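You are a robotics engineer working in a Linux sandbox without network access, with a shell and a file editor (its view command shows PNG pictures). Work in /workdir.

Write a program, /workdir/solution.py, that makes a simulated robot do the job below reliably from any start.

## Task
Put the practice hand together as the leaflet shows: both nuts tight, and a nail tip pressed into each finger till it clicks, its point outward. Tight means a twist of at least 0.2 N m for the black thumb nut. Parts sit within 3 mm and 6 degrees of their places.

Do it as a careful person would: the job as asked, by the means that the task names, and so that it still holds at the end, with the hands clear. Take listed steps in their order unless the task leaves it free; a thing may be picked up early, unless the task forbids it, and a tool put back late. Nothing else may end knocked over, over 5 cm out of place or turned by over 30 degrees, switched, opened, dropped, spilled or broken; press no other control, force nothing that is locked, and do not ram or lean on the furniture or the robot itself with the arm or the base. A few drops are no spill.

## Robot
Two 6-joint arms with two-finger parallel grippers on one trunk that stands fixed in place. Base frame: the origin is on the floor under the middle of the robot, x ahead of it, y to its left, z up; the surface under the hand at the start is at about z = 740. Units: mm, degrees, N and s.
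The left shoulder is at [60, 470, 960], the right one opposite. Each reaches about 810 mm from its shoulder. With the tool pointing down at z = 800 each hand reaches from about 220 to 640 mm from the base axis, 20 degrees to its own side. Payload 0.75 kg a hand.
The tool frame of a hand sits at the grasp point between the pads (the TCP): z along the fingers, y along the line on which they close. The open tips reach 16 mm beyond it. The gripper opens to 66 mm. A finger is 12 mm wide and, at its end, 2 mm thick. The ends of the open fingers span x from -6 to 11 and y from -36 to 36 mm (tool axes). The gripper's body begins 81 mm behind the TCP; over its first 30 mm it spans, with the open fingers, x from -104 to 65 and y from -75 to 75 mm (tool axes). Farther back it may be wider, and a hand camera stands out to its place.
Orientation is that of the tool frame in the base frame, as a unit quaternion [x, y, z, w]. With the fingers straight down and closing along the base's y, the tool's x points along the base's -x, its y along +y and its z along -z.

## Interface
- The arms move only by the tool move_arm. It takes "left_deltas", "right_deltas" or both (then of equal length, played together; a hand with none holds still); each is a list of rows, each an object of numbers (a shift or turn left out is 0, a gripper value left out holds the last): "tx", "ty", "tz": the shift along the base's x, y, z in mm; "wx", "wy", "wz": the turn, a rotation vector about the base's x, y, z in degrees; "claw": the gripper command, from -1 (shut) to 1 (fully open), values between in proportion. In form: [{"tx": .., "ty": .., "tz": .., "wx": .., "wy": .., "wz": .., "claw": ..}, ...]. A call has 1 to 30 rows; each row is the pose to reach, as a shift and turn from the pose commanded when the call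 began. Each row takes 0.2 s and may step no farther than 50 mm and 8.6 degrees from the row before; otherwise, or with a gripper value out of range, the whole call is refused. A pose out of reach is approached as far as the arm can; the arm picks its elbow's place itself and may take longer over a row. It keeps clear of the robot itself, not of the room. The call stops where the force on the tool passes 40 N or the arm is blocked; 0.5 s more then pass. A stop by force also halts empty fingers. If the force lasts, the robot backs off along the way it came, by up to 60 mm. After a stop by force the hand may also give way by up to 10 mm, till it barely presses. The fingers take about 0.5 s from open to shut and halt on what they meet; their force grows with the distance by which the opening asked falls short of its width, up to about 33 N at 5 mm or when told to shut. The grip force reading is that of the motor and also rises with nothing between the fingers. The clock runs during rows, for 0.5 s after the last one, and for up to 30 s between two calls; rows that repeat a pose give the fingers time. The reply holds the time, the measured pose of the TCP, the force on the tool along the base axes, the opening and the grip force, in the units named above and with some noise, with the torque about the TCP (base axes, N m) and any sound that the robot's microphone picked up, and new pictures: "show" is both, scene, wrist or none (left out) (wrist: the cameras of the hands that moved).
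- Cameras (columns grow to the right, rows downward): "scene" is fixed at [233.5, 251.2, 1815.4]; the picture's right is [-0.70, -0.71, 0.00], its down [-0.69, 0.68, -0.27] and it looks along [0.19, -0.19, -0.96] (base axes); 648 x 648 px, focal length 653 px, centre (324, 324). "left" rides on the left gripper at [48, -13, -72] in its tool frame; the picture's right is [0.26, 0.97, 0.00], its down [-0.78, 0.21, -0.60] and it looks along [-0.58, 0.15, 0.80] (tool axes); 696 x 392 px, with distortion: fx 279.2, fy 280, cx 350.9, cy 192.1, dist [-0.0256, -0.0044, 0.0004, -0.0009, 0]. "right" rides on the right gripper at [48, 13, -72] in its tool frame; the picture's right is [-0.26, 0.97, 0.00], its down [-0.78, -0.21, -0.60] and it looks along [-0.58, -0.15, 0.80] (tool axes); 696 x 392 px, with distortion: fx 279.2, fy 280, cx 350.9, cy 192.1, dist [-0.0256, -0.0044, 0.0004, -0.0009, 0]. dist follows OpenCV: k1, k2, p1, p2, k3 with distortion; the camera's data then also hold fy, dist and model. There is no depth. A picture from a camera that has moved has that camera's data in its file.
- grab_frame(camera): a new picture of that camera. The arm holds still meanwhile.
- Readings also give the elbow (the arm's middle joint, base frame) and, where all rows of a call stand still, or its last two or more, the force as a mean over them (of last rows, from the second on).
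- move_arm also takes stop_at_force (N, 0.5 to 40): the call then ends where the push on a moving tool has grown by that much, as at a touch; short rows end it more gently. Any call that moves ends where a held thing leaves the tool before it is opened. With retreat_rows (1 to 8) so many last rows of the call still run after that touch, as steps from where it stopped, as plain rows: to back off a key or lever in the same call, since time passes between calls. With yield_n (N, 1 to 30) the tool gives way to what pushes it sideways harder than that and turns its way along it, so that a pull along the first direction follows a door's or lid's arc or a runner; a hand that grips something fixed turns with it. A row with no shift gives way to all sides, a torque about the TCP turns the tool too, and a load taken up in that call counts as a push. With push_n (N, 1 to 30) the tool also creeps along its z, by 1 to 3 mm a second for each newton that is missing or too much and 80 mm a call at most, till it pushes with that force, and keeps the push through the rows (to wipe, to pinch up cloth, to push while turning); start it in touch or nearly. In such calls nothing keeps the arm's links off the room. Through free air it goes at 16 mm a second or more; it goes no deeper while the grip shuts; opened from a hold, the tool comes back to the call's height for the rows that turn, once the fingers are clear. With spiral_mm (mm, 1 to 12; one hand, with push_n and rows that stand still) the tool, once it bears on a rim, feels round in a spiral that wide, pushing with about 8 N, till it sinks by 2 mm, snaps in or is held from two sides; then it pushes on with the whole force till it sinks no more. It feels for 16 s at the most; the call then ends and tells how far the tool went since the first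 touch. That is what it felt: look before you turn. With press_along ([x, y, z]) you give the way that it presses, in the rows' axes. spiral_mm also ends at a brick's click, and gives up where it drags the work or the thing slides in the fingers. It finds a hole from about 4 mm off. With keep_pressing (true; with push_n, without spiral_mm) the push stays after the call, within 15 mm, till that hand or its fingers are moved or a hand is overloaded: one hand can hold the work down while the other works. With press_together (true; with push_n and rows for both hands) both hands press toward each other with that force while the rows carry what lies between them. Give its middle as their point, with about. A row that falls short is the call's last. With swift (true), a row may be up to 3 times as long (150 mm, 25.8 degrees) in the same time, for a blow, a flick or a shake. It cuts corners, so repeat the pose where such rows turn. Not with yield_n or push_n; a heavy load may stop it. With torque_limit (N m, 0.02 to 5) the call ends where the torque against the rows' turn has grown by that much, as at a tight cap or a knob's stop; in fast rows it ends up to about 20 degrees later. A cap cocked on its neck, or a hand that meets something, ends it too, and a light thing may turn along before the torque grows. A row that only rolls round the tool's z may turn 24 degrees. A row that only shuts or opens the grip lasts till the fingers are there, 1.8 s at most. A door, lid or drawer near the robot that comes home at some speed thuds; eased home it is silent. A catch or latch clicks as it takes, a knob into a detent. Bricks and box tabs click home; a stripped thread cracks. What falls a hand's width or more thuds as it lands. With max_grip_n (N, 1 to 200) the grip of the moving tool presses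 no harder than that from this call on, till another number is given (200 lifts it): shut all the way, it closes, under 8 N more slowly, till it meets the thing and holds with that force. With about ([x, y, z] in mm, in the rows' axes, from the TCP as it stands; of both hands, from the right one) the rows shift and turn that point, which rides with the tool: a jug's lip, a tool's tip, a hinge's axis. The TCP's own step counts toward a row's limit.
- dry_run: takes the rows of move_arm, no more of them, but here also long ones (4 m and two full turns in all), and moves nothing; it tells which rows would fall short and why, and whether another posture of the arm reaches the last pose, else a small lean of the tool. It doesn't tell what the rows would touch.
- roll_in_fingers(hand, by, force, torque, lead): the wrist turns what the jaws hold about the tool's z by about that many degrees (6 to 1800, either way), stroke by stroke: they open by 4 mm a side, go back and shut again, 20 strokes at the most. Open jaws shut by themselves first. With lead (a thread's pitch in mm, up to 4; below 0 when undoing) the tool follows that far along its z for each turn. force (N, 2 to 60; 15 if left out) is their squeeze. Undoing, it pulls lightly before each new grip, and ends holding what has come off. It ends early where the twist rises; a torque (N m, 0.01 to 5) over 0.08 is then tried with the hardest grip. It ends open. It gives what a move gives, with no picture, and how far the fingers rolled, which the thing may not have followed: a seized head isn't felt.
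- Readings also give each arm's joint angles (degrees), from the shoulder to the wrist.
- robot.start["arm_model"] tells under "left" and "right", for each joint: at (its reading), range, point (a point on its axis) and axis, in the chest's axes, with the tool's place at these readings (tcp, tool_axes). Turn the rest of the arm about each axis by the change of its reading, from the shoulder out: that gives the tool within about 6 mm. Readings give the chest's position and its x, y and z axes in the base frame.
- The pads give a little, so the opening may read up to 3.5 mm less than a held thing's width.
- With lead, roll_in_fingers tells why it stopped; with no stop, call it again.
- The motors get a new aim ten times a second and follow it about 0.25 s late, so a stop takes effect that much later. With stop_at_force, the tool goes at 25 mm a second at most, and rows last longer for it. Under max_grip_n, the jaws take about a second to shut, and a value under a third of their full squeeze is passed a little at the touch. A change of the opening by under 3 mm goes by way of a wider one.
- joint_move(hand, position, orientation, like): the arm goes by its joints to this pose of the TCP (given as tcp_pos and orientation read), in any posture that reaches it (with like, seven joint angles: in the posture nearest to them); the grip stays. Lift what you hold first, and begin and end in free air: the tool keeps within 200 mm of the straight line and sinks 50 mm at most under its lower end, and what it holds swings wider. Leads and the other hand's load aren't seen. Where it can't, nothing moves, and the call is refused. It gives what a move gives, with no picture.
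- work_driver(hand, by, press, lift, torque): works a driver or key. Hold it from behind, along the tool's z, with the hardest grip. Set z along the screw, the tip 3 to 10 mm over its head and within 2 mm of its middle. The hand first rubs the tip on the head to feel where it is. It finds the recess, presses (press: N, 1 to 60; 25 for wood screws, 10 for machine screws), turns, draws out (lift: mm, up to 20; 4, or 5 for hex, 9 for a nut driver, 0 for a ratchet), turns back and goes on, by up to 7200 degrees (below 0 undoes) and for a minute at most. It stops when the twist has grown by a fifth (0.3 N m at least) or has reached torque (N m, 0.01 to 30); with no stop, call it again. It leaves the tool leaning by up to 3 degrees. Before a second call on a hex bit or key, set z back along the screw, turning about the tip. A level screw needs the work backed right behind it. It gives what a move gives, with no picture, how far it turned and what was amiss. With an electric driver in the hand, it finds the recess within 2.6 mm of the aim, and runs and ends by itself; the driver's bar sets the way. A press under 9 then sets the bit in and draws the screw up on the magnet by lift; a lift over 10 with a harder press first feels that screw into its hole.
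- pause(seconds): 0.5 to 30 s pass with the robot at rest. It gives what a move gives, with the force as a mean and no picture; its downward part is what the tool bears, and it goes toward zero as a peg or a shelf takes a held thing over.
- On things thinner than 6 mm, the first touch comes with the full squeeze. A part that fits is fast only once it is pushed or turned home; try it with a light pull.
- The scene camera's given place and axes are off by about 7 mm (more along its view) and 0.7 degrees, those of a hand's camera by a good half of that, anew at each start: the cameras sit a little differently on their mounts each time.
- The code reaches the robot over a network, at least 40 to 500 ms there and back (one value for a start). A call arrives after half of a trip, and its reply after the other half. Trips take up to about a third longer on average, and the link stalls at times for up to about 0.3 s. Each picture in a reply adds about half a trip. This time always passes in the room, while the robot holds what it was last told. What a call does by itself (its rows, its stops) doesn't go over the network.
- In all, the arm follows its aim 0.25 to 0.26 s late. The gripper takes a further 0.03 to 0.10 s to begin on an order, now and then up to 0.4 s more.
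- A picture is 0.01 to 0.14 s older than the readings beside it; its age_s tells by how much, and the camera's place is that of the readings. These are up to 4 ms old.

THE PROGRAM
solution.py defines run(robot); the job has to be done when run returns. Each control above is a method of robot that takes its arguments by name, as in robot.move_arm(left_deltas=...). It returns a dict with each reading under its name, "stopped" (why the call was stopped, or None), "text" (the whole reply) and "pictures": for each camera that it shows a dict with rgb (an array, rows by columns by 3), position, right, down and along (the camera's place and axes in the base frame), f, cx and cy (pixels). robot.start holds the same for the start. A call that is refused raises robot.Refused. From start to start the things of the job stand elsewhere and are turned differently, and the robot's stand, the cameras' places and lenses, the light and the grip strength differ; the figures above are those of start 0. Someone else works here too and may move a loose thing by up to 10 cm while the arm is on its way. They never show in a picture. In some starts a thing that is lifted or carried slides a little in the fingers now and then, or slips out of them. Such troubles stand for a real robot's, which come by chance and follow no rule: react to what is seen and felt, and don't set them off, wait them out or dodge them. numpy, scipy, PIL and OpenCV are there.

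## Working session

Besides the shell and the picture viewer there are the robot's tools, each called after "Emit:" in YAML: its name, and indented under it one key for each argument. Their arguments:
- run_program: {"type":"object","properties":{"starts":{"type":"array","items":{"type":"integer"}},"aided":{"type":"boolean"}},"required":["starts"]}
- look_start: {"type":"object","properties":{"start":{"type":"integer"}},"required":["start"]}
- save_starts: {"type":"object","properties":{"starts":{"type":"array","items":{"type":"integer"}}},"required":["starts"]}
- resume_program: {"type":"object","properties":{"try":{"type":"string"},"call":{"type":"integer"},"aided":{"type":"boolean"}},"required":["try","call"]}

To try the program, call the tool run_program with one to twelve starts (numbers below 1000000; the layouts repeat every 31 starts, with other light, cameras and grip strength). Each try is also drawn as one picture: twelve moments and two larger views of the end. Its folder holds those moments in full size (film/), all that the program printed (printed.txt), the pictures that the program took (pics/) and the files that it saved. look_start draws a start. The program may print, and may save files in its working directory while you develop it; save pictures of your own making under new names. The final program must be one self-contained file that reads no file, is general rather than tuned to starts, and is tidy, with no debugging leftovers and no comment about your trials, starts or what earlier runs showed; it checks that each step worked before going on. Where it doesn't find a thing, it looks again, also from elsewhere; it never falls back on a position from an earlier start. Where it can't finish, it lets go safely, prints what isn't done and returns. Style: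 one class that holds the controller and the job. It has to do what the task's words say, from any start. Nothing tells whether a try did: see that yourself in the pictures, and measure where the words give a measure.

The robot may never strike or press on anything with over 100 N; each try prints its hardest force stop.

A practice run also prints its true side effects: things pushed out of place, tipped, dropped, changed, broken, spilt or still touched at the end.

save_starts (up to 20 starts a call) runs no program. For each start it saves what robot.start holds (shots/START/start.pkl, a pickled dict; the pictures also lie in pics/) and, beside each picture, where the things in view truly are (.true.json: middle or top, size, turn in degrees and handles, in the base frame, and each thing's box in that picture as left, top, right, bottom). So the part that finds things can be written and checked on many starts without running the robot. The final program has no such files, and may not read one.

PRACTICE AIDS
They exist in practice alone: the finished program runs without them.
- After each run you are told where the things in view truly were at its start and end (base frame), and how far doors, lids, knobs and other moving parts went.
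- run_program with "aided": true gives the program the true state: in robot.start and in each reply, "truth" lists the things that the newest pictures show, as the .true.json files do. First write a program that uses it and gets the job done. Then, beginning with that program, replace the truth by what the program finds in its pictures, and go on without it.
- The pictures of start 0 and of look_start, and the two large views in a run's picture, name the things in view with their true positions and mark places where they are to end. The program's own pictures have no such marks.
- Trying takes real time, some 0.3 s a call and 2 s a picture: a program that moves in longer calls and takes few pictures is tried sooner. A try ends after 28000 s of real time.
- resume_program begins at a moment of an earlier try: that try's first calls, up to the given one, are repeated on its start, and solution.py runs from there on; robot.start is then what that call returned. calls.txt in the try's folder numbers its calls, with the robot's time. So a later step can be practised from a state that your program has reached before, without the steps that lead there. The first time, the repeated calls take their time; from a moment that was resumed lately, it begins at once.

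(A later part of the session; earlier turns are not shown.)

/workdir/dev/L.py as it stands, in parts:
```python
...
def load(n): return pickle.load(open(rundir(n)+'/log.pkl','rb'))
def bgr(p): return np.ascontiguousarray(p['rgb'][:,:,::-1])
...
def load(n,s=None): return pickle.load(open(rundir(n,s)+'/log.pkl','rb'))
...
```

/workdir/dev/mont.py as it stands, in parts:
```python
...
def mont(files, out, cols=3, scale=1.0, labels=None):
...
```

```bash
cd /workdir/dev; cat mk.sh dbg.py V.py L.py mont.py ba.py c1.py c2.py c3.py c5.py e4.py
```

```text
#!/bin/bash
cd /workdir; cat dev/p[0-9]*.py dev/dbg.py "$@" > solution.py; python3 -m py_compile solution.py; date


import pickle, time
np.set_printoptions(precision=2,suppress=True,linewidth=200)
import sys,os; sys.path.insert(0,'/workdir/dev')
os.environ['OPENBLAS_NUM_THREADS']='1'
from L import *
for _f in sorted(glob.glob('/workdir/dev/p[0-9]*.py')): exec(compile(open(_f).read(),_f,'exec'))
def img(view): return np.ascontiguousarray(np.clip(view.rgb,0,255).astype(np.uint8)[:,:,::-1])
def draw(view,items,scale=1,box=None,gamma=1):
    im=img(view)
    if gamma!=1: im=(255*(im/255)**gamma).astype(np.uint8)
    o=np.zeros(2)
    if box is not None:
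        x0,y0,w,h=map(int,box); o=np.array([x0,y0]); im=cv2.warpAffine(im,np.float32([[1,0,-x0],[0,1,-y0]]),(w,h))
    im=cv2.resize(im,None,fx=scale,fy=scale,interpolation=cv2.INTER_CUBIC)
    for it in items:
        if isinstance(it,tuple):
            m=outline(view,it[0],it[1],[],900)
            if m is None: continue
            px=m.pixels; hit=np.ones(len(px),bool)
        else:
            if it.marks is None: continue
            px=project(view,carry(it.pose,it.marks.points))[0]; hit=it.marks.hit
        for p,h in zip((px-o+0.5)*scale-0.5,hit):
            if abs(p).max()<1e4: cv2.circle(im,tuple(np.round(p).astype(int)),1 if scale>1.5 else 0,(0,255,0) if h else (0,0,255),-1)
    return im
def overhead(view,frame,x0,x1,y0,y1,z,res):
    X,Y=np.meshgrid(np.arange(x0,x1,res),np.arange(y1,y0,-res))
    px,d=project(view,carry(frame,np.stack([X,Y,X*0+z],-1))); px[d<20]=-99
    px=px.astype(np.float32)
    return cv2.remap(view.rgb,px,None,cv2.INTER_CUBIC),cv2.remap(view.clear,px,None,cv2.INTER_LINEAR),d
import pickle,glob,cv2,numpy as np,sys
sys.path.insert(0,'/workdir/dev')
from mont import mont
np.set_printoptions(precision=2,suppress=True,linewidth=170)
def rundir(n): return sorted(glob.glob(f'/workdir/runs/{int(n):03d}_*'))[0]
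def load(n): return pickle.load(open(rundir(n)+'/log.pkl','rb'))
def bgr(p): return np.ascontiguousarray(p['rgb'][:,:,::-1])
def camRt(p): 
    R=np.array([p['right'],p['down'],p['along']]).T; U,_,V=np.linalg.svd(R); return U@V,np.array(p['position'],float)
def proj(p,X,R=None,t=None):
    if R is None: R,t=camRt(p)
    c=(np.asarray(X,float)-t)@R; x=c[...,0]/c[...,2]; y=c[...,1]/c[...,2]
    k=p.get('dist',np.zeros(5)); r2=np.minimum(x*x+y*y,4); g=1+k[0]*r2+k[1]*r2*r2+k[4]*r2**3
    u=x*g+2*k[2]*x*y+k[3]*(r2+2*x*x); v=y*g+k[2]*(r2+2*y*y)+2*k[3]*x*y
    o=np.stack([u*p['f']+p['cx'],v*p.get('fy',p['f'])+p['cy']],-1); o[c[...,2]<1]=-1e4
    return o
def ortho(p,x0,x1,y0,y1,z,res,R=None,t=None):
    xs=np.arange(x1,x0,-res); ys=np.arange(y1,y0,-res)
    X=np.stack(list(np.meshgrid(xs,ys,indexing='ij'))+[np.full((len(xs),len(ys)),z)],-1)
    uv=proj(p,X,R,t).astype(np.float32)
    return cv2.remap(bgr(p),uv[...,0],uv[...,1],cv2.INTER_CUBIC)
def rundir(n,s=None): return sorted(glob.glob(f'/workdir/runs/{int(n):03d}_*'+('' if s is None else f'start{s}')))[0]
def load(n,s=None): return pickle.load(open(rundir(n,s)+'/log.pkl','rb'))
def qr(l,h): return np.array(l[h+'_joint angles'])[[0,1,3,4,5,6]]
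import sys, cv2, numpy as np
def mont(files, out, cols=3, scale=1.0, labels=None):
    ims=[cv2.imread(f) if isinstance(f,str) else f for f in files]
    ims=[cv2.resize(i,None,fx=scale,fy=scale,interpolation=cv2.INTER_AREA if scale<1 else cv2.INTER_CUBIC) for i in ims]
    h=max(i.shape[0] for i in ims); w=max(i.shape[1] for i in ims)
    rows=(len(ims)+cols-1)//cols
    M=np.zeros((rows*h,cols*w,3),np.uint8)
    for k,i in enumerate(ims):
        r,c=divmod(k,cols); M[r*h:r*h+i.shape[0],c*w:c*w+i.shape[1]]=i
        if labels: cv2.putText(M,str(labels[k]),(c*w+4,r*h+16),0,0.55,(0,255,255),1,cv2.LINE_AA)
    cv2.imwrite(out,M)
if __name__=='__main__':
    mont(sys.argv[4:],sys.argv[1],int(sys.argv[2]),float(sys.argv[3]),[f.split('/')[-1][:-4] for f in sys.argv[4:]])
"""offline: joint fit of shape parameters, object poses and camera poses"""
from V import *
from c1 import views
import scipy.sparse as sp, scipy.sparse.linalg as spl
def bary(pts,X):
    h=ConvexHull(pts); E=np.unique(np.sort(np.vstack([h.simplices[:,[0,1]],h.simplices[:,[1,2]],h.simplices[:,[0,2]]]),1),axis=0)
    return E
def small(v):
    v.u8=np.clip(v.rgb*0.85,0,255).round().astype(np.uint8); v.c8=v.clear.astype(np.uint8); v.rgb=v.clear=None; return v
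def big(v):
    w=Record(**v.__dict__); w.rgb=v.u8.astype(np.float32)/0.85; w.clear=v.c8.astype(np.float32); return w
def bundle(VS,builders,objs,P,SIG,P0,spans,count=260,camsig=(8,8,8,3,3,3),occl=lambda v:[]):
    """builders: kind->f(P)->pieces ; objs: list of (kind, f(P,v)->pose or None)"""
    names=[k for k in P if SIG.get(k,0)>0]; n=len(names)
    for span in spans:
        forms={k:shape(*f(Record(**P))) for k,f in builders.items()}
        dV={}; ED={}
        for k,f in builders.items():
            base=forms[k].pieces; D=[np.zeros(p.shape+(n,)) for _,p in base]
            for j,nm in enumerate(names):
                for d,(_,a),(_,b) in zip(D,base,f(Record(**dict(P,**{nm:P[nm]+0.01})))): d[:,:,j]=(b-a)/0.01
            dV[k]=D; ED[k]=[bary(p,None) for _,p in base]
        N=n+6*len(VS); H=np.zeros((N,N)); g=np.zeros(N); stat={}; blocks=[]
        for vi,v0 in enumerate(VS):
            v=big(v0); R=Record(**P)
            here=[(k,f,f(R,v)) for k,f in objs]; here=[o for o in here if o[2] is not None]
            bodies=[(forms[k],T) for k,f,T in here]; rowsJ=[]; offs=[]; trs=[]; kinds=[]
            for oi,(k,f,T) in enumerate(here):
                px,d=project(v,carry(T,forms[k].middle))
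                if forms[k].radius<100 and (d<30 or d>450 or abs(px-v.centre).max()>450): continue
                m=outline(v,forms[k],T,bodies[:oi]+bodies[oi+1:]+occl(v),count)
                if m is None: continue
                find_edges(v,m,span)
                X=carry(T,m.points); px,d=project(v,X); pl=(px-v.centre)/v.focal
                pull=np.c_[m.normal,-(m.normal*pl).sum(1)]@v.pose[:3,:3].T*(v.focal/d)[:,None]
                dX=np.zeros((len(X),3,n))
                for pc in np.unique(m.piece):
                    s=m.piece==pc; pts=forms[k].pieces[pc][1]; E=ED[k][pc]; a=pts[E[:,0]]; b=pts[E[:,1]]-a
                    t=np.clip(((m.points[s,None]-a)*b).sum(2)/(b*b).sum(1),0,1); e=norm(m.points[s,None]-a-t[...,None]*b,axis=2).argmin(1); t=t[np.arange(len(e)),e][:,None,None]
                    dX[s]=T[:3,:3]@(dV[k][pc][E[e,0]]*(1-t)+dV[k][pc][E[e,1]]*t)
                for j,nm in enumerate(names):
                    if nm.startswith('o_'):
                        setattr(R,nm,P[nm]+0.01); T2=f(R,v); setattr(R,nm,P[nm])
                        if (T2!=T).any(): dX[:,:,j]+=(carry(T2,m.points)-X)/0.01
                J=np.c_[np.einsum('ij,ijk->ik',pull,dX),-pull,-np.cross(X-v.pose[:3,3],pull)*RAD]
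                rowsJ.append(J); offs.append(m.offset); trs.append(m.trust); kinds+= [k]*len(J)
            blocks.append((np.vstack(rowsJ).astype(np.float32),np.vstack(offs),np.vstack(trs),np.array(kinds)) if rowsJ else None)
        x=np.zeros(N)
        for width in span*np.array([0.9,0.6,0.45,0.35]):
            H[:]=0; g[:]=0; stat={}
            for j,nm in enumerate(names): H[j,j]+=1/SIG[nm]**2; g[j]+=(P0[nm]-P[nm]-x[j])/SIG[nm]**2
            for vi,(v,B) in enumerate(zip(VS,blocks)):
                c=np.arange(n+6*vi,n+6*vi+6); K=1/np.square(camsig)
                H[c,c]+=K; g[c]+=K*(twist_between(v.pose,v.prior)-x[c])
                if B is None: continue
                J,off,tr,kinds=B; idx=np.r_[np.arange(n),c]
                miss=off-(J@x[idx])[:,None]; w=tr/(1+(miss/width)**2)**2; b=w.argmax(1); r=np.arange(len(b)); miss,w=miss[r,b],w[r,b]/max(1,width)**2
                HH=(J.T*w)@J; H[np.ix_(idx,idx)]+=HH; g[idx]+=(J.T*w)@miss; v.H=HH[n:,n:]; v.hit=(abs(miss)<1.3).mean()
                for k in set(kinds): stat.setdefault(str(k),[]).append(miss[kinds==k])
            x+=np.linalg.solve(H,g)
        for j,nm in enumerate(names): P[nm]+=x[j]
        for vi,v in enumerate(VS): v.pose=twisted(v.pose,x[n+6*vi:n+6*vi+6])
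        print(span,' '.join(f'{k}:{np.median(abs(np.concatenate(s))):.2f}/{(abs(np.concatenate(s))<1.3).mean():.2f}' for k,s in stat.items()))
    print(', '.join(f'{k}={P[k]:.1f}' for k in names))
    return forms
from V import *
import time
def views(run,s,tags=None):
    log=load(run,s); out=[]
    for h in('left','right'):
        p0=log[0]['pictures'][h]; maps=lens_maps(p0); g=white_balance(p0['rgb'])
        m=np.percentile(np.array([l['pictures'][h]['rgb'].max(2) for l in log[4:40]]),50,axis=0).astype(np.float32)
        jaw=cv2.dilate((cv2.remap(m,*maps,1)<75).astype(np.uint8),np.ones((9,9)))
        for i,l in enumerate(log):
            if h in l['pictures'] and (tags is None or l['tag'] in tags):
                v=make_view(l['pictures'][h],maps,g); v.clear[jaw>0]=0; v.h=h; v.i=i; v.l={k:x for k,x in l.items() if k!='pictures'}
                v.prev={k:x for k,x in log[i-1].items() if k!='pictures'}
                yield v
if __name__=='__main__':
  world=shape((BLUE,prism(oblong(296,776,455,25),740,746)),(WHITE,prism(oblong(242,180,461,25),746,758)),(PURPLE,prism(circle(14.5,470,94),758,786)),
   (PURPLE,prism(oblong(136,48,320,371,64),746,774)),(BLACK,prism(circle(13,561,-264),746,759)),(BLACK,prism(circle(13,616,-236),741,754)))
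  ims=[]
  for v in views(7,0,['rand']):
    if v.i>9: continue
    t=time.time()
    A=lever(-v.pose[:3,3]); S=A@loose(8,8,8,3,3,3)@A.T
    r=fit(v,world,np.eye(4),S,spans=(25,15,8,4,2.5))
    print(v.h,v.i,twist_between(v.pose,inverse(r.pose)@v.pose),r.score,time.time()-t)
    ims.append(draw(v,[r],2))
  mont(ims[:4]+ims[6:8],'v/a.png',2,0.6)
from ba import *
VS=[]
for s in (0,31,62):
    for v in views(7,s,['rand','s0']): v.s=s; v.prior=v.pose; v.read=v.pose; VS.append(small(v))
P=dict(mx=455,my=25,ml=296,mw=776,th=12,pr=14.5,px=-9,py=-69,ph=40,rl=242,rw=180,bl=136,bw=48,bh=28,o_bx=320,o_by=371,o_ba=64)
SIG={k:5 for k in P}; SIG.update(rl=.3,rw=.3,bl=.3,bw=.3,bh=.3,o_bx=.3,o_by=.3,o_ba=.3)
Bd=dict(mat=lambda p:[(BLUE,prism(oblong(p.ml,p.mw,p.mx,p.my),740,746))],
  rest=lambda p:[(WHITE,prism(oblong(p.rl,p.rw),0,p.th)),(PURPLE,prism(circle(p.pr,p.px,p.py),p.th,p.ph))],
  bol=lambda p:[(PURPLE,prism(oblong(p.bl,p.bw),0,p.bh))],nut=lambda p:[(BLACK,prism(circle(13),0,13))],
  riser=lambda p:[(WHITE,prism(circle(14),0,18)),(HOLE,prism(circle(3.5),17,18.02))])
O=[('mat',lambda p,v:np.eye(4)),('rest',lambda p,v:flat(461,25,746,180)),('bol',lambda p,v:flat(p.o_bx,p.o_by,746,p.o_ba)),('nut',lambda p,v:flat(561,-264,746)),('riser',lambda p,v:flat(294,133,740)),('riser',lambda p,v:flat(286,-86,740))]
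bundle(VS,Bd,O,P,SIG,dict(P),(25,15,10,6,4,2.5))
print(np.sort([v.hit for v in VS])[::10])
pickle.dump(VS,open('/workdir/dev/vs.pkl','wb'))
from ba import *
VS=pickle.load(open('/workdir/dev/vs.pkl','rb'))
def avg(frame,box,z,res,maxd=330,mincos=0.6):
    S=0;W=1e-9
    for v in VS:
        if v.hit<0.6: continue
        w=big(v); im,c,d=overhead(w,frame,*box,z,res)
        X,Y=np.meshgrid(np.arange(box[0],box[1],res),np.arange(box[3],box[2],-res)); D=v.pose[:3,3]-carry(frame,np.stack([X,Y,X*0+z],-1)); dist=norm(D,axis=2)
        wt=(c>0.99)*(D[...,2]/dist>mincos)*(200/dist)**4
        S=S+im*wt[...,None]; W=W+wt
    return np.clip(S/W[...,None],0,255)[:,:,::-1].astype(np.uint8).copy()
def grid(im,box,res,step=10):
    for x in range(int(np.ceil(box[0]/step))*step,box[1],step):
        u=int((x-box[0])/res); im[::4,u]=(0,255,0); cv2.putText(im,str(x),(u-8,10),0,0.35,(0,255,255))
    for y in range(int(np.ceil((box[2]+1)/step))*step,box[3],step):
        u=int((box[3]-y)/res); im[u,::4]=(0,255,0); cv2.putText(im,str(y),(0,u),0,0.35,(0,255,255))
    return im
if __name__=='__main__':
    b=(-80,80,-55,55); r=0.25
    ims=[grid(avg(flat(517,205,746,180),b,z,r),b,r) for z in (9,18)]+[grid(avg(flat(547,370,746,137),b,z,r),b,r) for z in (7,14)]
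    b=(-130,130,-100,100); ims.append(grid(avg(flat(461,25,746,180),b,12,0.46),b,0.46,20))
    b=(-400,400,-160,160); m=avg(flat(455,25,746,-90),b,0,1.25).astype(float).mean(2); ims.append(cv2.cvtColor(np.clip(128+15*(m-cv2.medianBlur(m.astype(np.float32),5)),0,255).astype(np.uint8),cv2.COLOR_GRAY2BGR))
    mont(ims,'/workdir/v/a.png',2)
from V import *
import json
def truth(s):
    th={}
    for c in ['scene','left','right']:
        for t in json.load(open(f'/workdir/shots/{s}/pics/000_{c}.true.json'))['things']: th[(t['name'],tuple(t['centre']))]=t
    return list(th.values())
def matpose(s):
    n=max([t for t in truth(s) if 'nail' in t['name']],key=lambda t:t['centre'][1])
    return flat(*n['centre'][:2],740,n['yaw']+90)@flat(50,150,0)
if __name__=='__main__':
  ims=[]
  for s in range(31):
    p=pickle.load(open(f'/workdir/shots/{s}/start.pkl','rb'))['pictures']['scene']
    v=make_view(p,lens_maps(p),white_balance(p['rgb']))
    im=np.clip(overhead(v,matpose(s)@flat(0,0,0,-90),-700,750,-260,330,0,3.2)[0],0,255).astype(np.uint8)[:,:,::-1].copy()
    im[int((330-230)/3.2),::3]=(0,0,255); im[int((330+208)/3.2),::3]=(0,0,255); im[::3,int((700+650)/3.2)]=(0,0,255)
    ims.append(im)
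    far=[]
    for t in truth(s):
        c=np.array(t['centre'][:2]); d=[norm(c-[60,y]) for y in(470,-470)]; k=np.argmin(d)
        if min(d)>615 and 'rest' not in t['name']: far.append(f"{t['name'].split()[0]}:{min(d):.0f}/{abs((t['yaw']-bearing(c-[60,[470,-470][k]]))%180-90):.0f}")
    if far: print(s,*far,end=' | ')
  mont(ims,'/workdir/v/a.png',4,1,list(range(31)))
def run(robot):
    b=HandBuilder(robot); log=[]
    L,R=b.arms
    L.errors[:6]=[-.4,-.1,-.3,1.4,-2.4,-1.7]; R.errors[:6]=[0,0,0,-.2,-2.4,1.5]; L.errors[10]=R.errors[10]=-8
    for a in b.arms: b.reset_aim(a)
    def snap(a,tag):
        r=robot.grab_frame(camera=a.name)
        if not log: print(r.keys(), r['text'][:300])
        log.append(dict(b.reply,**dict(r,tag=tag)))
    def go(a,T,**kw): return b.follow(a,steps_along(sweep(a.shoulder,a.tool,T),35)+[T],**kw)
    go(R,pose([300,-440,950],tool_axes(0))); go(L,pose([330,500,900],tool_axes(30,-10)))
    def views(a,P,tag,n=6,d=(120,150)):
        rng=np.random.default_rng(2); k=0
        for hd in np.linspace(-165,165,n)+bearing(np.array(P)-a.shoulder):
          for _ in range(40):
            A=tool_axes(hd,rng.uniform(-30,35),rng.uniform(-30,30))
            p=np.array(P)-A@unit(np.array([-0.3,0.08*SIDE[a.name],0.94]))*rng.uniform(*d)-A@a.mount[:3,3]
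            T=pose(p,A); q=read_joints(a.shoulder,a.errors,T)
            body=carry(T,prism(oblong(169,150,-20),-111,-81))
            tips=carry(T,[[0,36,16],[0,-36,16]])
            if q[2]<30 or q[4]>120 or q[4]<20 or abs(q[5])>170 or q[1]>66 or tips[:,2].min()<P[2]+16 or body[:,2].min()<835 or body[:,1].min()<-590 or body[:,0].max()>705 or min(norm(tips[:,:2]-s,axis=1).min() for s in ([554,15],[488,15],[463,95]))<50 and tips[:,2].min()<835: continue
            if k==0:
                go(a,shifted(a.tool,[0,0,max(0,880-a.tool[2,3])])); go(a,shifted(T,[0,0,max(0,880-p[2])]))
            go(a,T); snap(a,tag); k+=1
            if b.reply['stopped']: print(tag,b.reply['stopped'])
            break
    def jaws(a):
        for w in (45,28,14,0,66):
            b.send(a,[a.aim]*3,opening=w); snap(a,'jaw'); print(w,a.width,b.reply['time_s'],end='; ')
    def fine(a,P,hd):
        rng=np.random.default_rng(0)
        T=pose(P,tool_axes(hd)); go(a,shifted(T,[0,0,-20])); print('\n',a.joints,a.force)
        for k in range(3):
            T=shifted(T,rng.normal(0,1.5,3))
            for it in range(5):
                b.follow(a,[T]); print(twist_between(a.tool,T)[:3].round(1),round(norm(twist_between(a.tool,T)[3:]),1),end=' ')
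                e=read_joints(a.shoulder,a.errors,T)-a.joints
                a.trim+=np.where(e*a.ways>0,0.8*e,0.3*e)
            print()
        a.trim[:]=0
    jaws(L)
    fine(L,[400,100,860],-30)
    views(L,[547,370,760],'dome',5,(160,200)); views(L,[470,205,764],'pegs',6); views(L,[517,205,764],'palm',4,(160,200)); views(L,[294,133,758],'riser',5)
    views(L,[378,65,770],'pin',4); views(L,[500,15,815],'stud',7,(140,170))
    go(L,shifted(L.tool,[-40,40,40])); go(L,pose([300,440,950],tool_axes(0)))
    go(R,pose([540,-450,880],tool_axes(10,-10))); jaws(R)
    views(R,[333,-429,758],'long',6,(130,160)); views(R,[583,-422,758],'short'); views(R,[553,-320,764],'thumb'); views(R,[561,-264,760],'nut',4); views(R,[578,-139,764],'medium',8); views(R,[408,-280,762],'nail',8,(110,140)); views(R,[490,-100,764],'medium',6)
    go(R,shifted(R.tool,[-40,-40,60]))
    fine(R,[60+590*0.7071,-470+590*0.7071,850],20)
    fine(R,[60+595*0.7071,-470+595*0.7071,850],20)
    pickle.dump(log,open('log.pkl','wb'))
```

```bash
cd /workdir; cat dev/c6.py; ls runs/008_start0 | head; ls runs/008_start0/pics | wc -l; cat runs/008_start0/printed.txt | head -40
```

```text
from V import *
def toolof(l,h): return pose(l[h+'_tcp_pos'],Rotation.from_quat(l[h+'_orientation']).as_matrix())
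def tauof(sh,q):
    T,ax,pl=chain(sh,q)
    ms=[(0.8,(pl[1]+pl[2])/2,1),(0.75,pl[2]*0.45+pl[3]*0.55,2),(0.9,carry(T,[-10,0,-115]),5)]
    return np.array([sum(np.cross(x-pl[j],[0,0,-9.81*m])@ax[j] for m,x,k in ms if k>=j) for j in range(6)])/1000
for s in (0,31,62):
    log=load(7,s)
    for h in HANDS:
        sh=np.array([60,470*SIDE[h],960.])+np.array(log[0]['chest position'])-[0,0,960]
        Ls=[l for l in log if h in l['pictures'] and 'qcmd' in l]
        Ms=[inverse(toolof(l,h))@camera_pose(l['pictures'][h]) for l in Ls]; tw=np.array([twist_between(Ms[0],M) for M in Ms]); M=twisted(Ms[0],tw.mean(0))
        if s==0: print('mount',M[:3,3],tw.std(0))
        q=np.array([joints_for(sh,camera_pose(l['pictures'][h])@inverse(M)) for l in Ls]); c=np.array([joints_for(sh,pose(*l['cmd'][h])) for l in Ls])
        tau=np.array([tauof(sh,x) for x in q]); dq=np.diff(q,axis=0); e=(c-q)[1:]; tau=tau[1:]
        o=''
        for j in range(6):
            m=abs(dq[:,j])>0.3; sg=np.sign(dq[m,j]); A=np.c_[tau[m,j],sg] if j not in(1,2) else np.c_[tau[m,j],sg,sg*abs(tau[m,j]),sg*0+1]
            x=np.linalg.lstsq(A,e[m,j],rcond=1e-6)[0]; o+=f' j{j+1}{x.round(2)}~{np.std(e[m,j]-A@x):.2f}'
        print(s,h,o)
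        if s==0:
            for j in range(6): print('   ',np.array([x[j] for x,l in zip(c-q,Ls) if l['tag'].startswith(f'j{j}')]))
calls.txt
film
film.png
log.pkl
pics
printed.txt
solution.py
176
dict_keys(['stopped', 'text', 'taken', 'pictures']) taken
45 44.9 10.1; 28 28.0 12.0; 14 14.0 13.8; 0 0.0 15.7; 66 65.9 17.7; 
 [-47.05  38.35  75.53  -1.26  69.16 -15.22] [-4.9  5.2  0.5]
[ 1.6 -0.1  2.8] 0.5 [-0.2  0.5  0.1] 0.1 [-0.5  0.2  0. ] 0.4 [-0.2 -0.6 -1.6] 0.4 [ 0.1  0.4 -1.4] 0.1 
[-0.3 -0.2  1.6] 0.3 [-1.4 -0.6 -2.3] 0.3 [-0.1  0.2 -0.5] 0.4 [-0.3  0.5 -0.4] 0.3 [ 0.7 -1.5  1.3] 0.6 
[-0.6  0.4 -0.7] 0.2 [-0.7  0.5  1.3] 0.1 [-0.1 -0.4 -0.3] 0.1 [ 0.  -0.3 -0.2] 0.1 [ 0.1 -0.4 -0.2] 0.1 
45 44.9 219.1; 28 28.0 220.9; 14 14.0 222.8; 0 0.0 224.7; 66 65.9 227.2; 
 [44.59 63.94 28.02  0.1  90.87 22.92] [-8.7 -8.9 -0.4]
[ 2.9  0.9 11. ] 1.0 [ 0.9 -0.7 -3.4] 0.3 [-0.8 -0.1 -2.2] 0.5 [-2.4  0.1 -4.5] 0.7 [-0.4  0.2 -1. ] 0.3 
[-1.3  0.2 -0.2] 0.3 [-0.1 -0.1  1.9] 0.2 [-0.5 -1.9 -3. ] 0.5 [-0.4 -1.6 -3.2] 0.5 [0.2 0.7 1.7] 0.4 
[5.9 4.1 9.6] 2.1 [ 3.7  4.2 11.8] 2.1 [2.2 2.  7.1] 1.2 [2.1 3.7 6.4] 1.0 [2.3 2.  4.3] 1.2 

 [44.46 69.45 17.54  0.07 96.   23.13] [0.3 0.2 2.2]
[20.1 18.7 39. ] 8.2 [18.3 18.3 35.8] 8.0 [18.2 16.7 36.5] 7.8 [13.8 14.5 29.9] 6.2 [14.5 13.3 38.3] 6.4 
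[13.5 13.9 32.8] 5.9 [13.7 14.1 31.3] 5.9 [18.  19.4 38.1] 8.3 [15.8 17.5 33.7] 7.4 [14.1 14.  29.9] 6.3 
[12.8 13.2 24.1] 5.0 [16.3 15.  38.4] 6.4 [13.5 13.5 20.1] 5.2 [13.4 13.3 30. ] 5.4 [11.8 10.1 20.4] 3.8 
```

```bash
cd /workdir; cat > dev/d1.py <<'E'
from V import *
log=load(8,0)
from collections import Counter
print(Counter(l['tag'] for l in log))
tags=sys.argv[1].split(',')
ims=[];lab=[]
for i,l in enumerate(log):
    if l['tag'] in tags:
        h=list(l['pictures'])[0]; ims.append(bgr(l['pictures'][h])); lab.append(f"{i} {l['tag']}")
mont(ims,'/workdir/v/a.png',3,0.9,lab)
E
python3 dev/d1.py nail,nut
```

```text
Counter({'medium': 14, 'jaw': 10, 'nail': 8, 'stud': 7, 'pegs': 6, 'long': 6, 'short': 6, 'thumb': 6, 'dome': 5, 'riser': 5, 'palm': 4, 'pin': 4, 'nut': 4})
```

View /workdir/v/a.png

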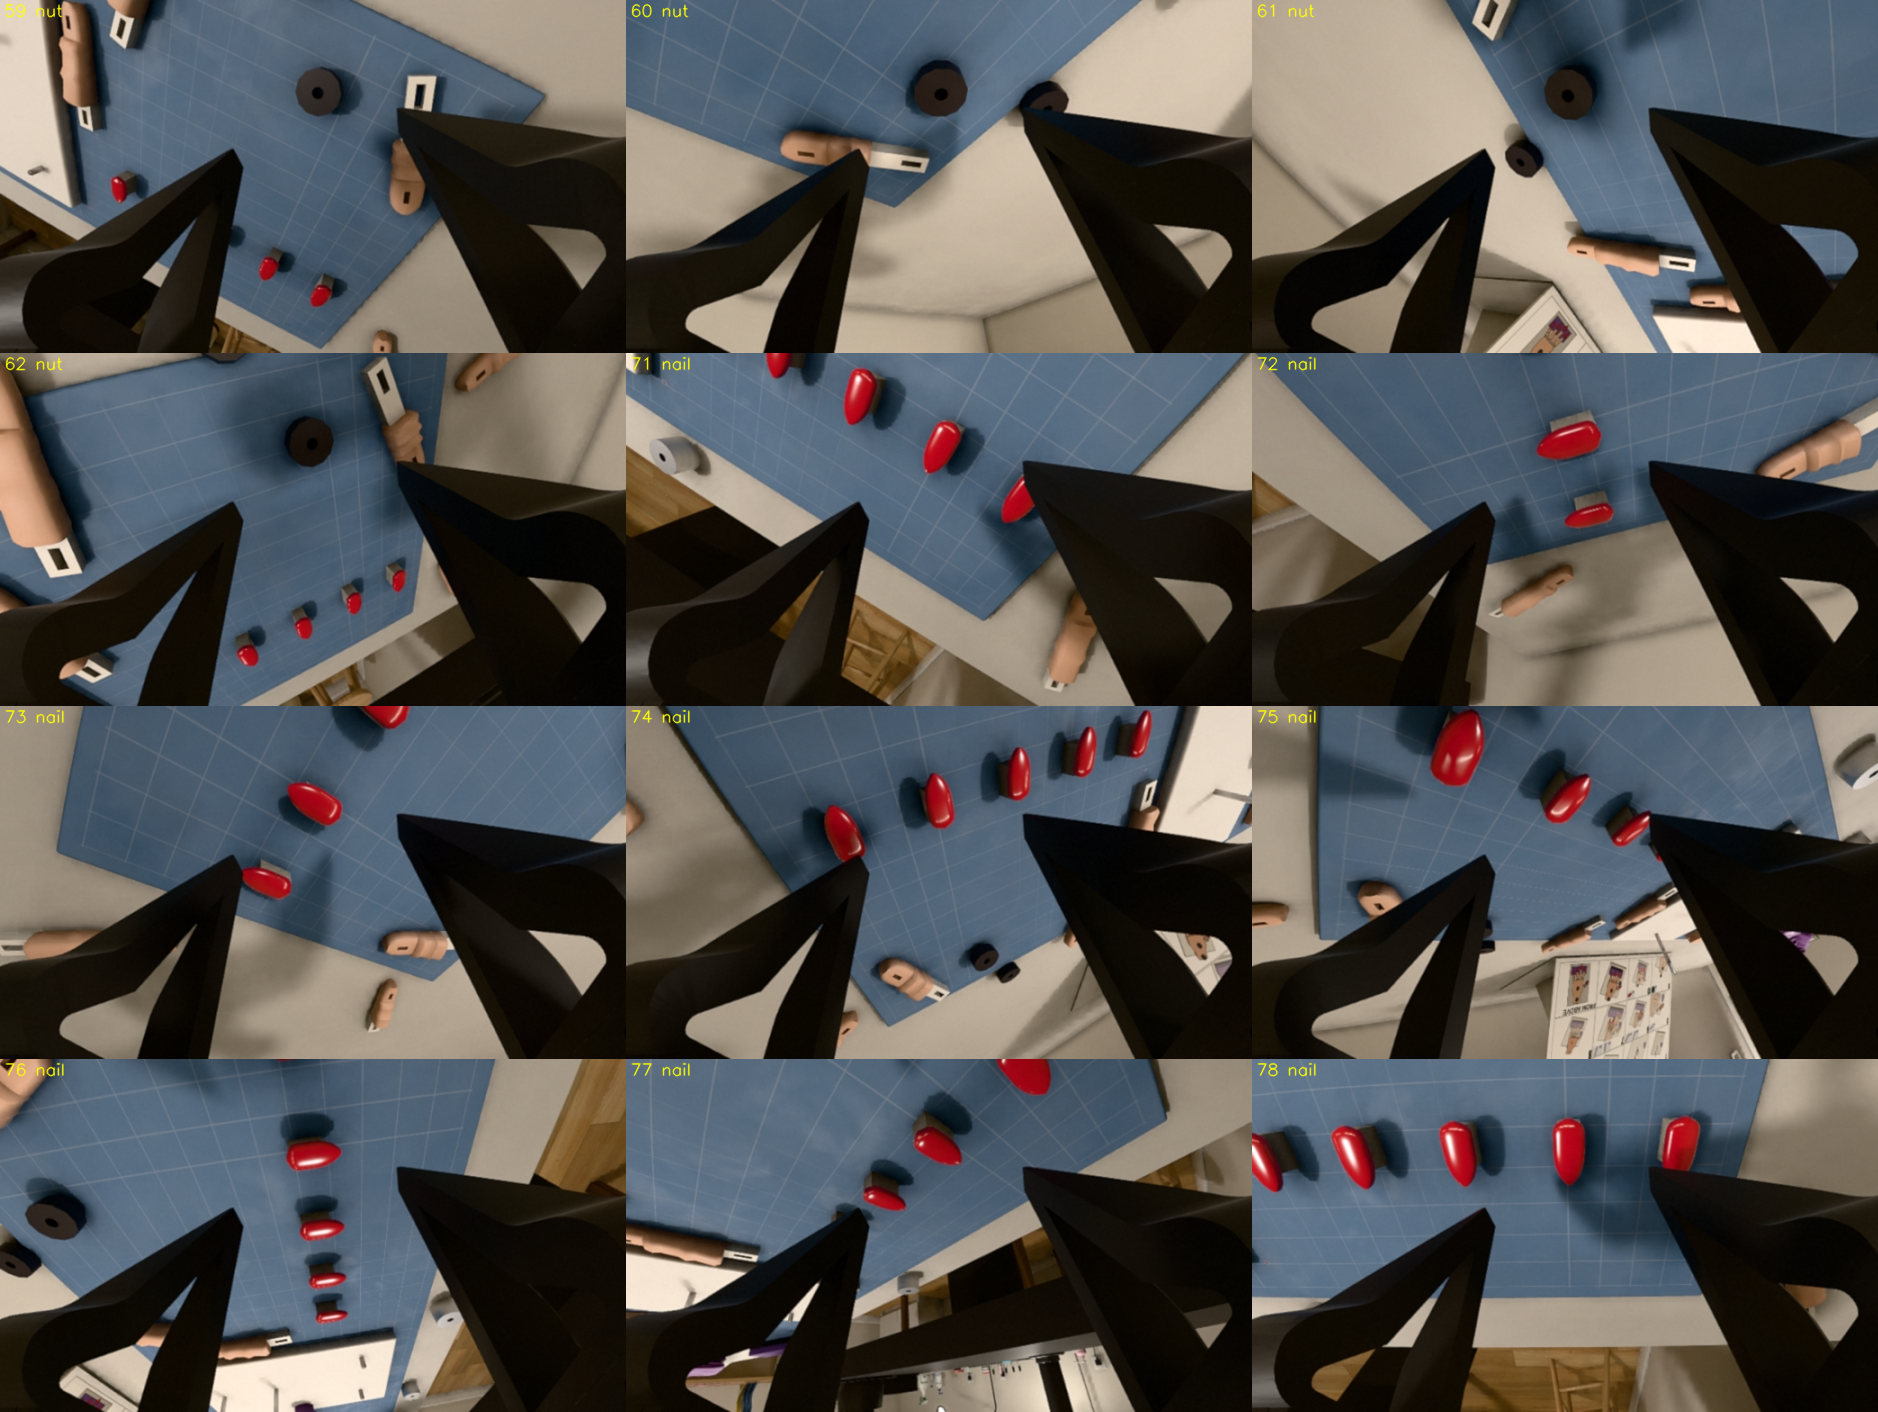

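View /workdir/start0/pics/000_scene.png

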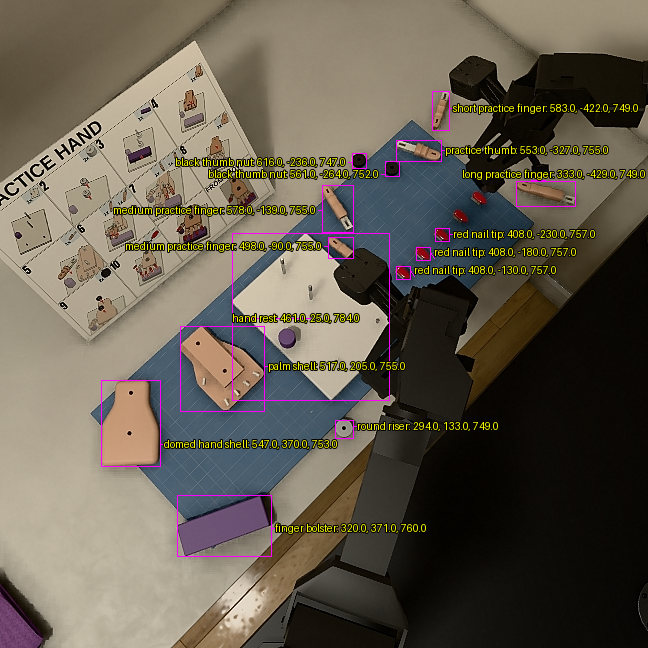

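```bash
cd /workdir; cat > dev/d1.py <<'E'
from V import *
log=load(8,0)
tags=sys.argv[1].split(',')
ims=[];lab=[]
for i,l in enumerate(log):
    if l['tag'] in tags:
        h=list(l['pictures'])[0]; ims.append(bgr(l['pictures'][h])[:230,200:500]); lab.append(f"{i} {l['tag']}")
mont(ims,'/workdir/v/a.png',5,1.3,lab)
E
python3 dev/d1.py medium,thumb,long
```

```text
(no output)
```

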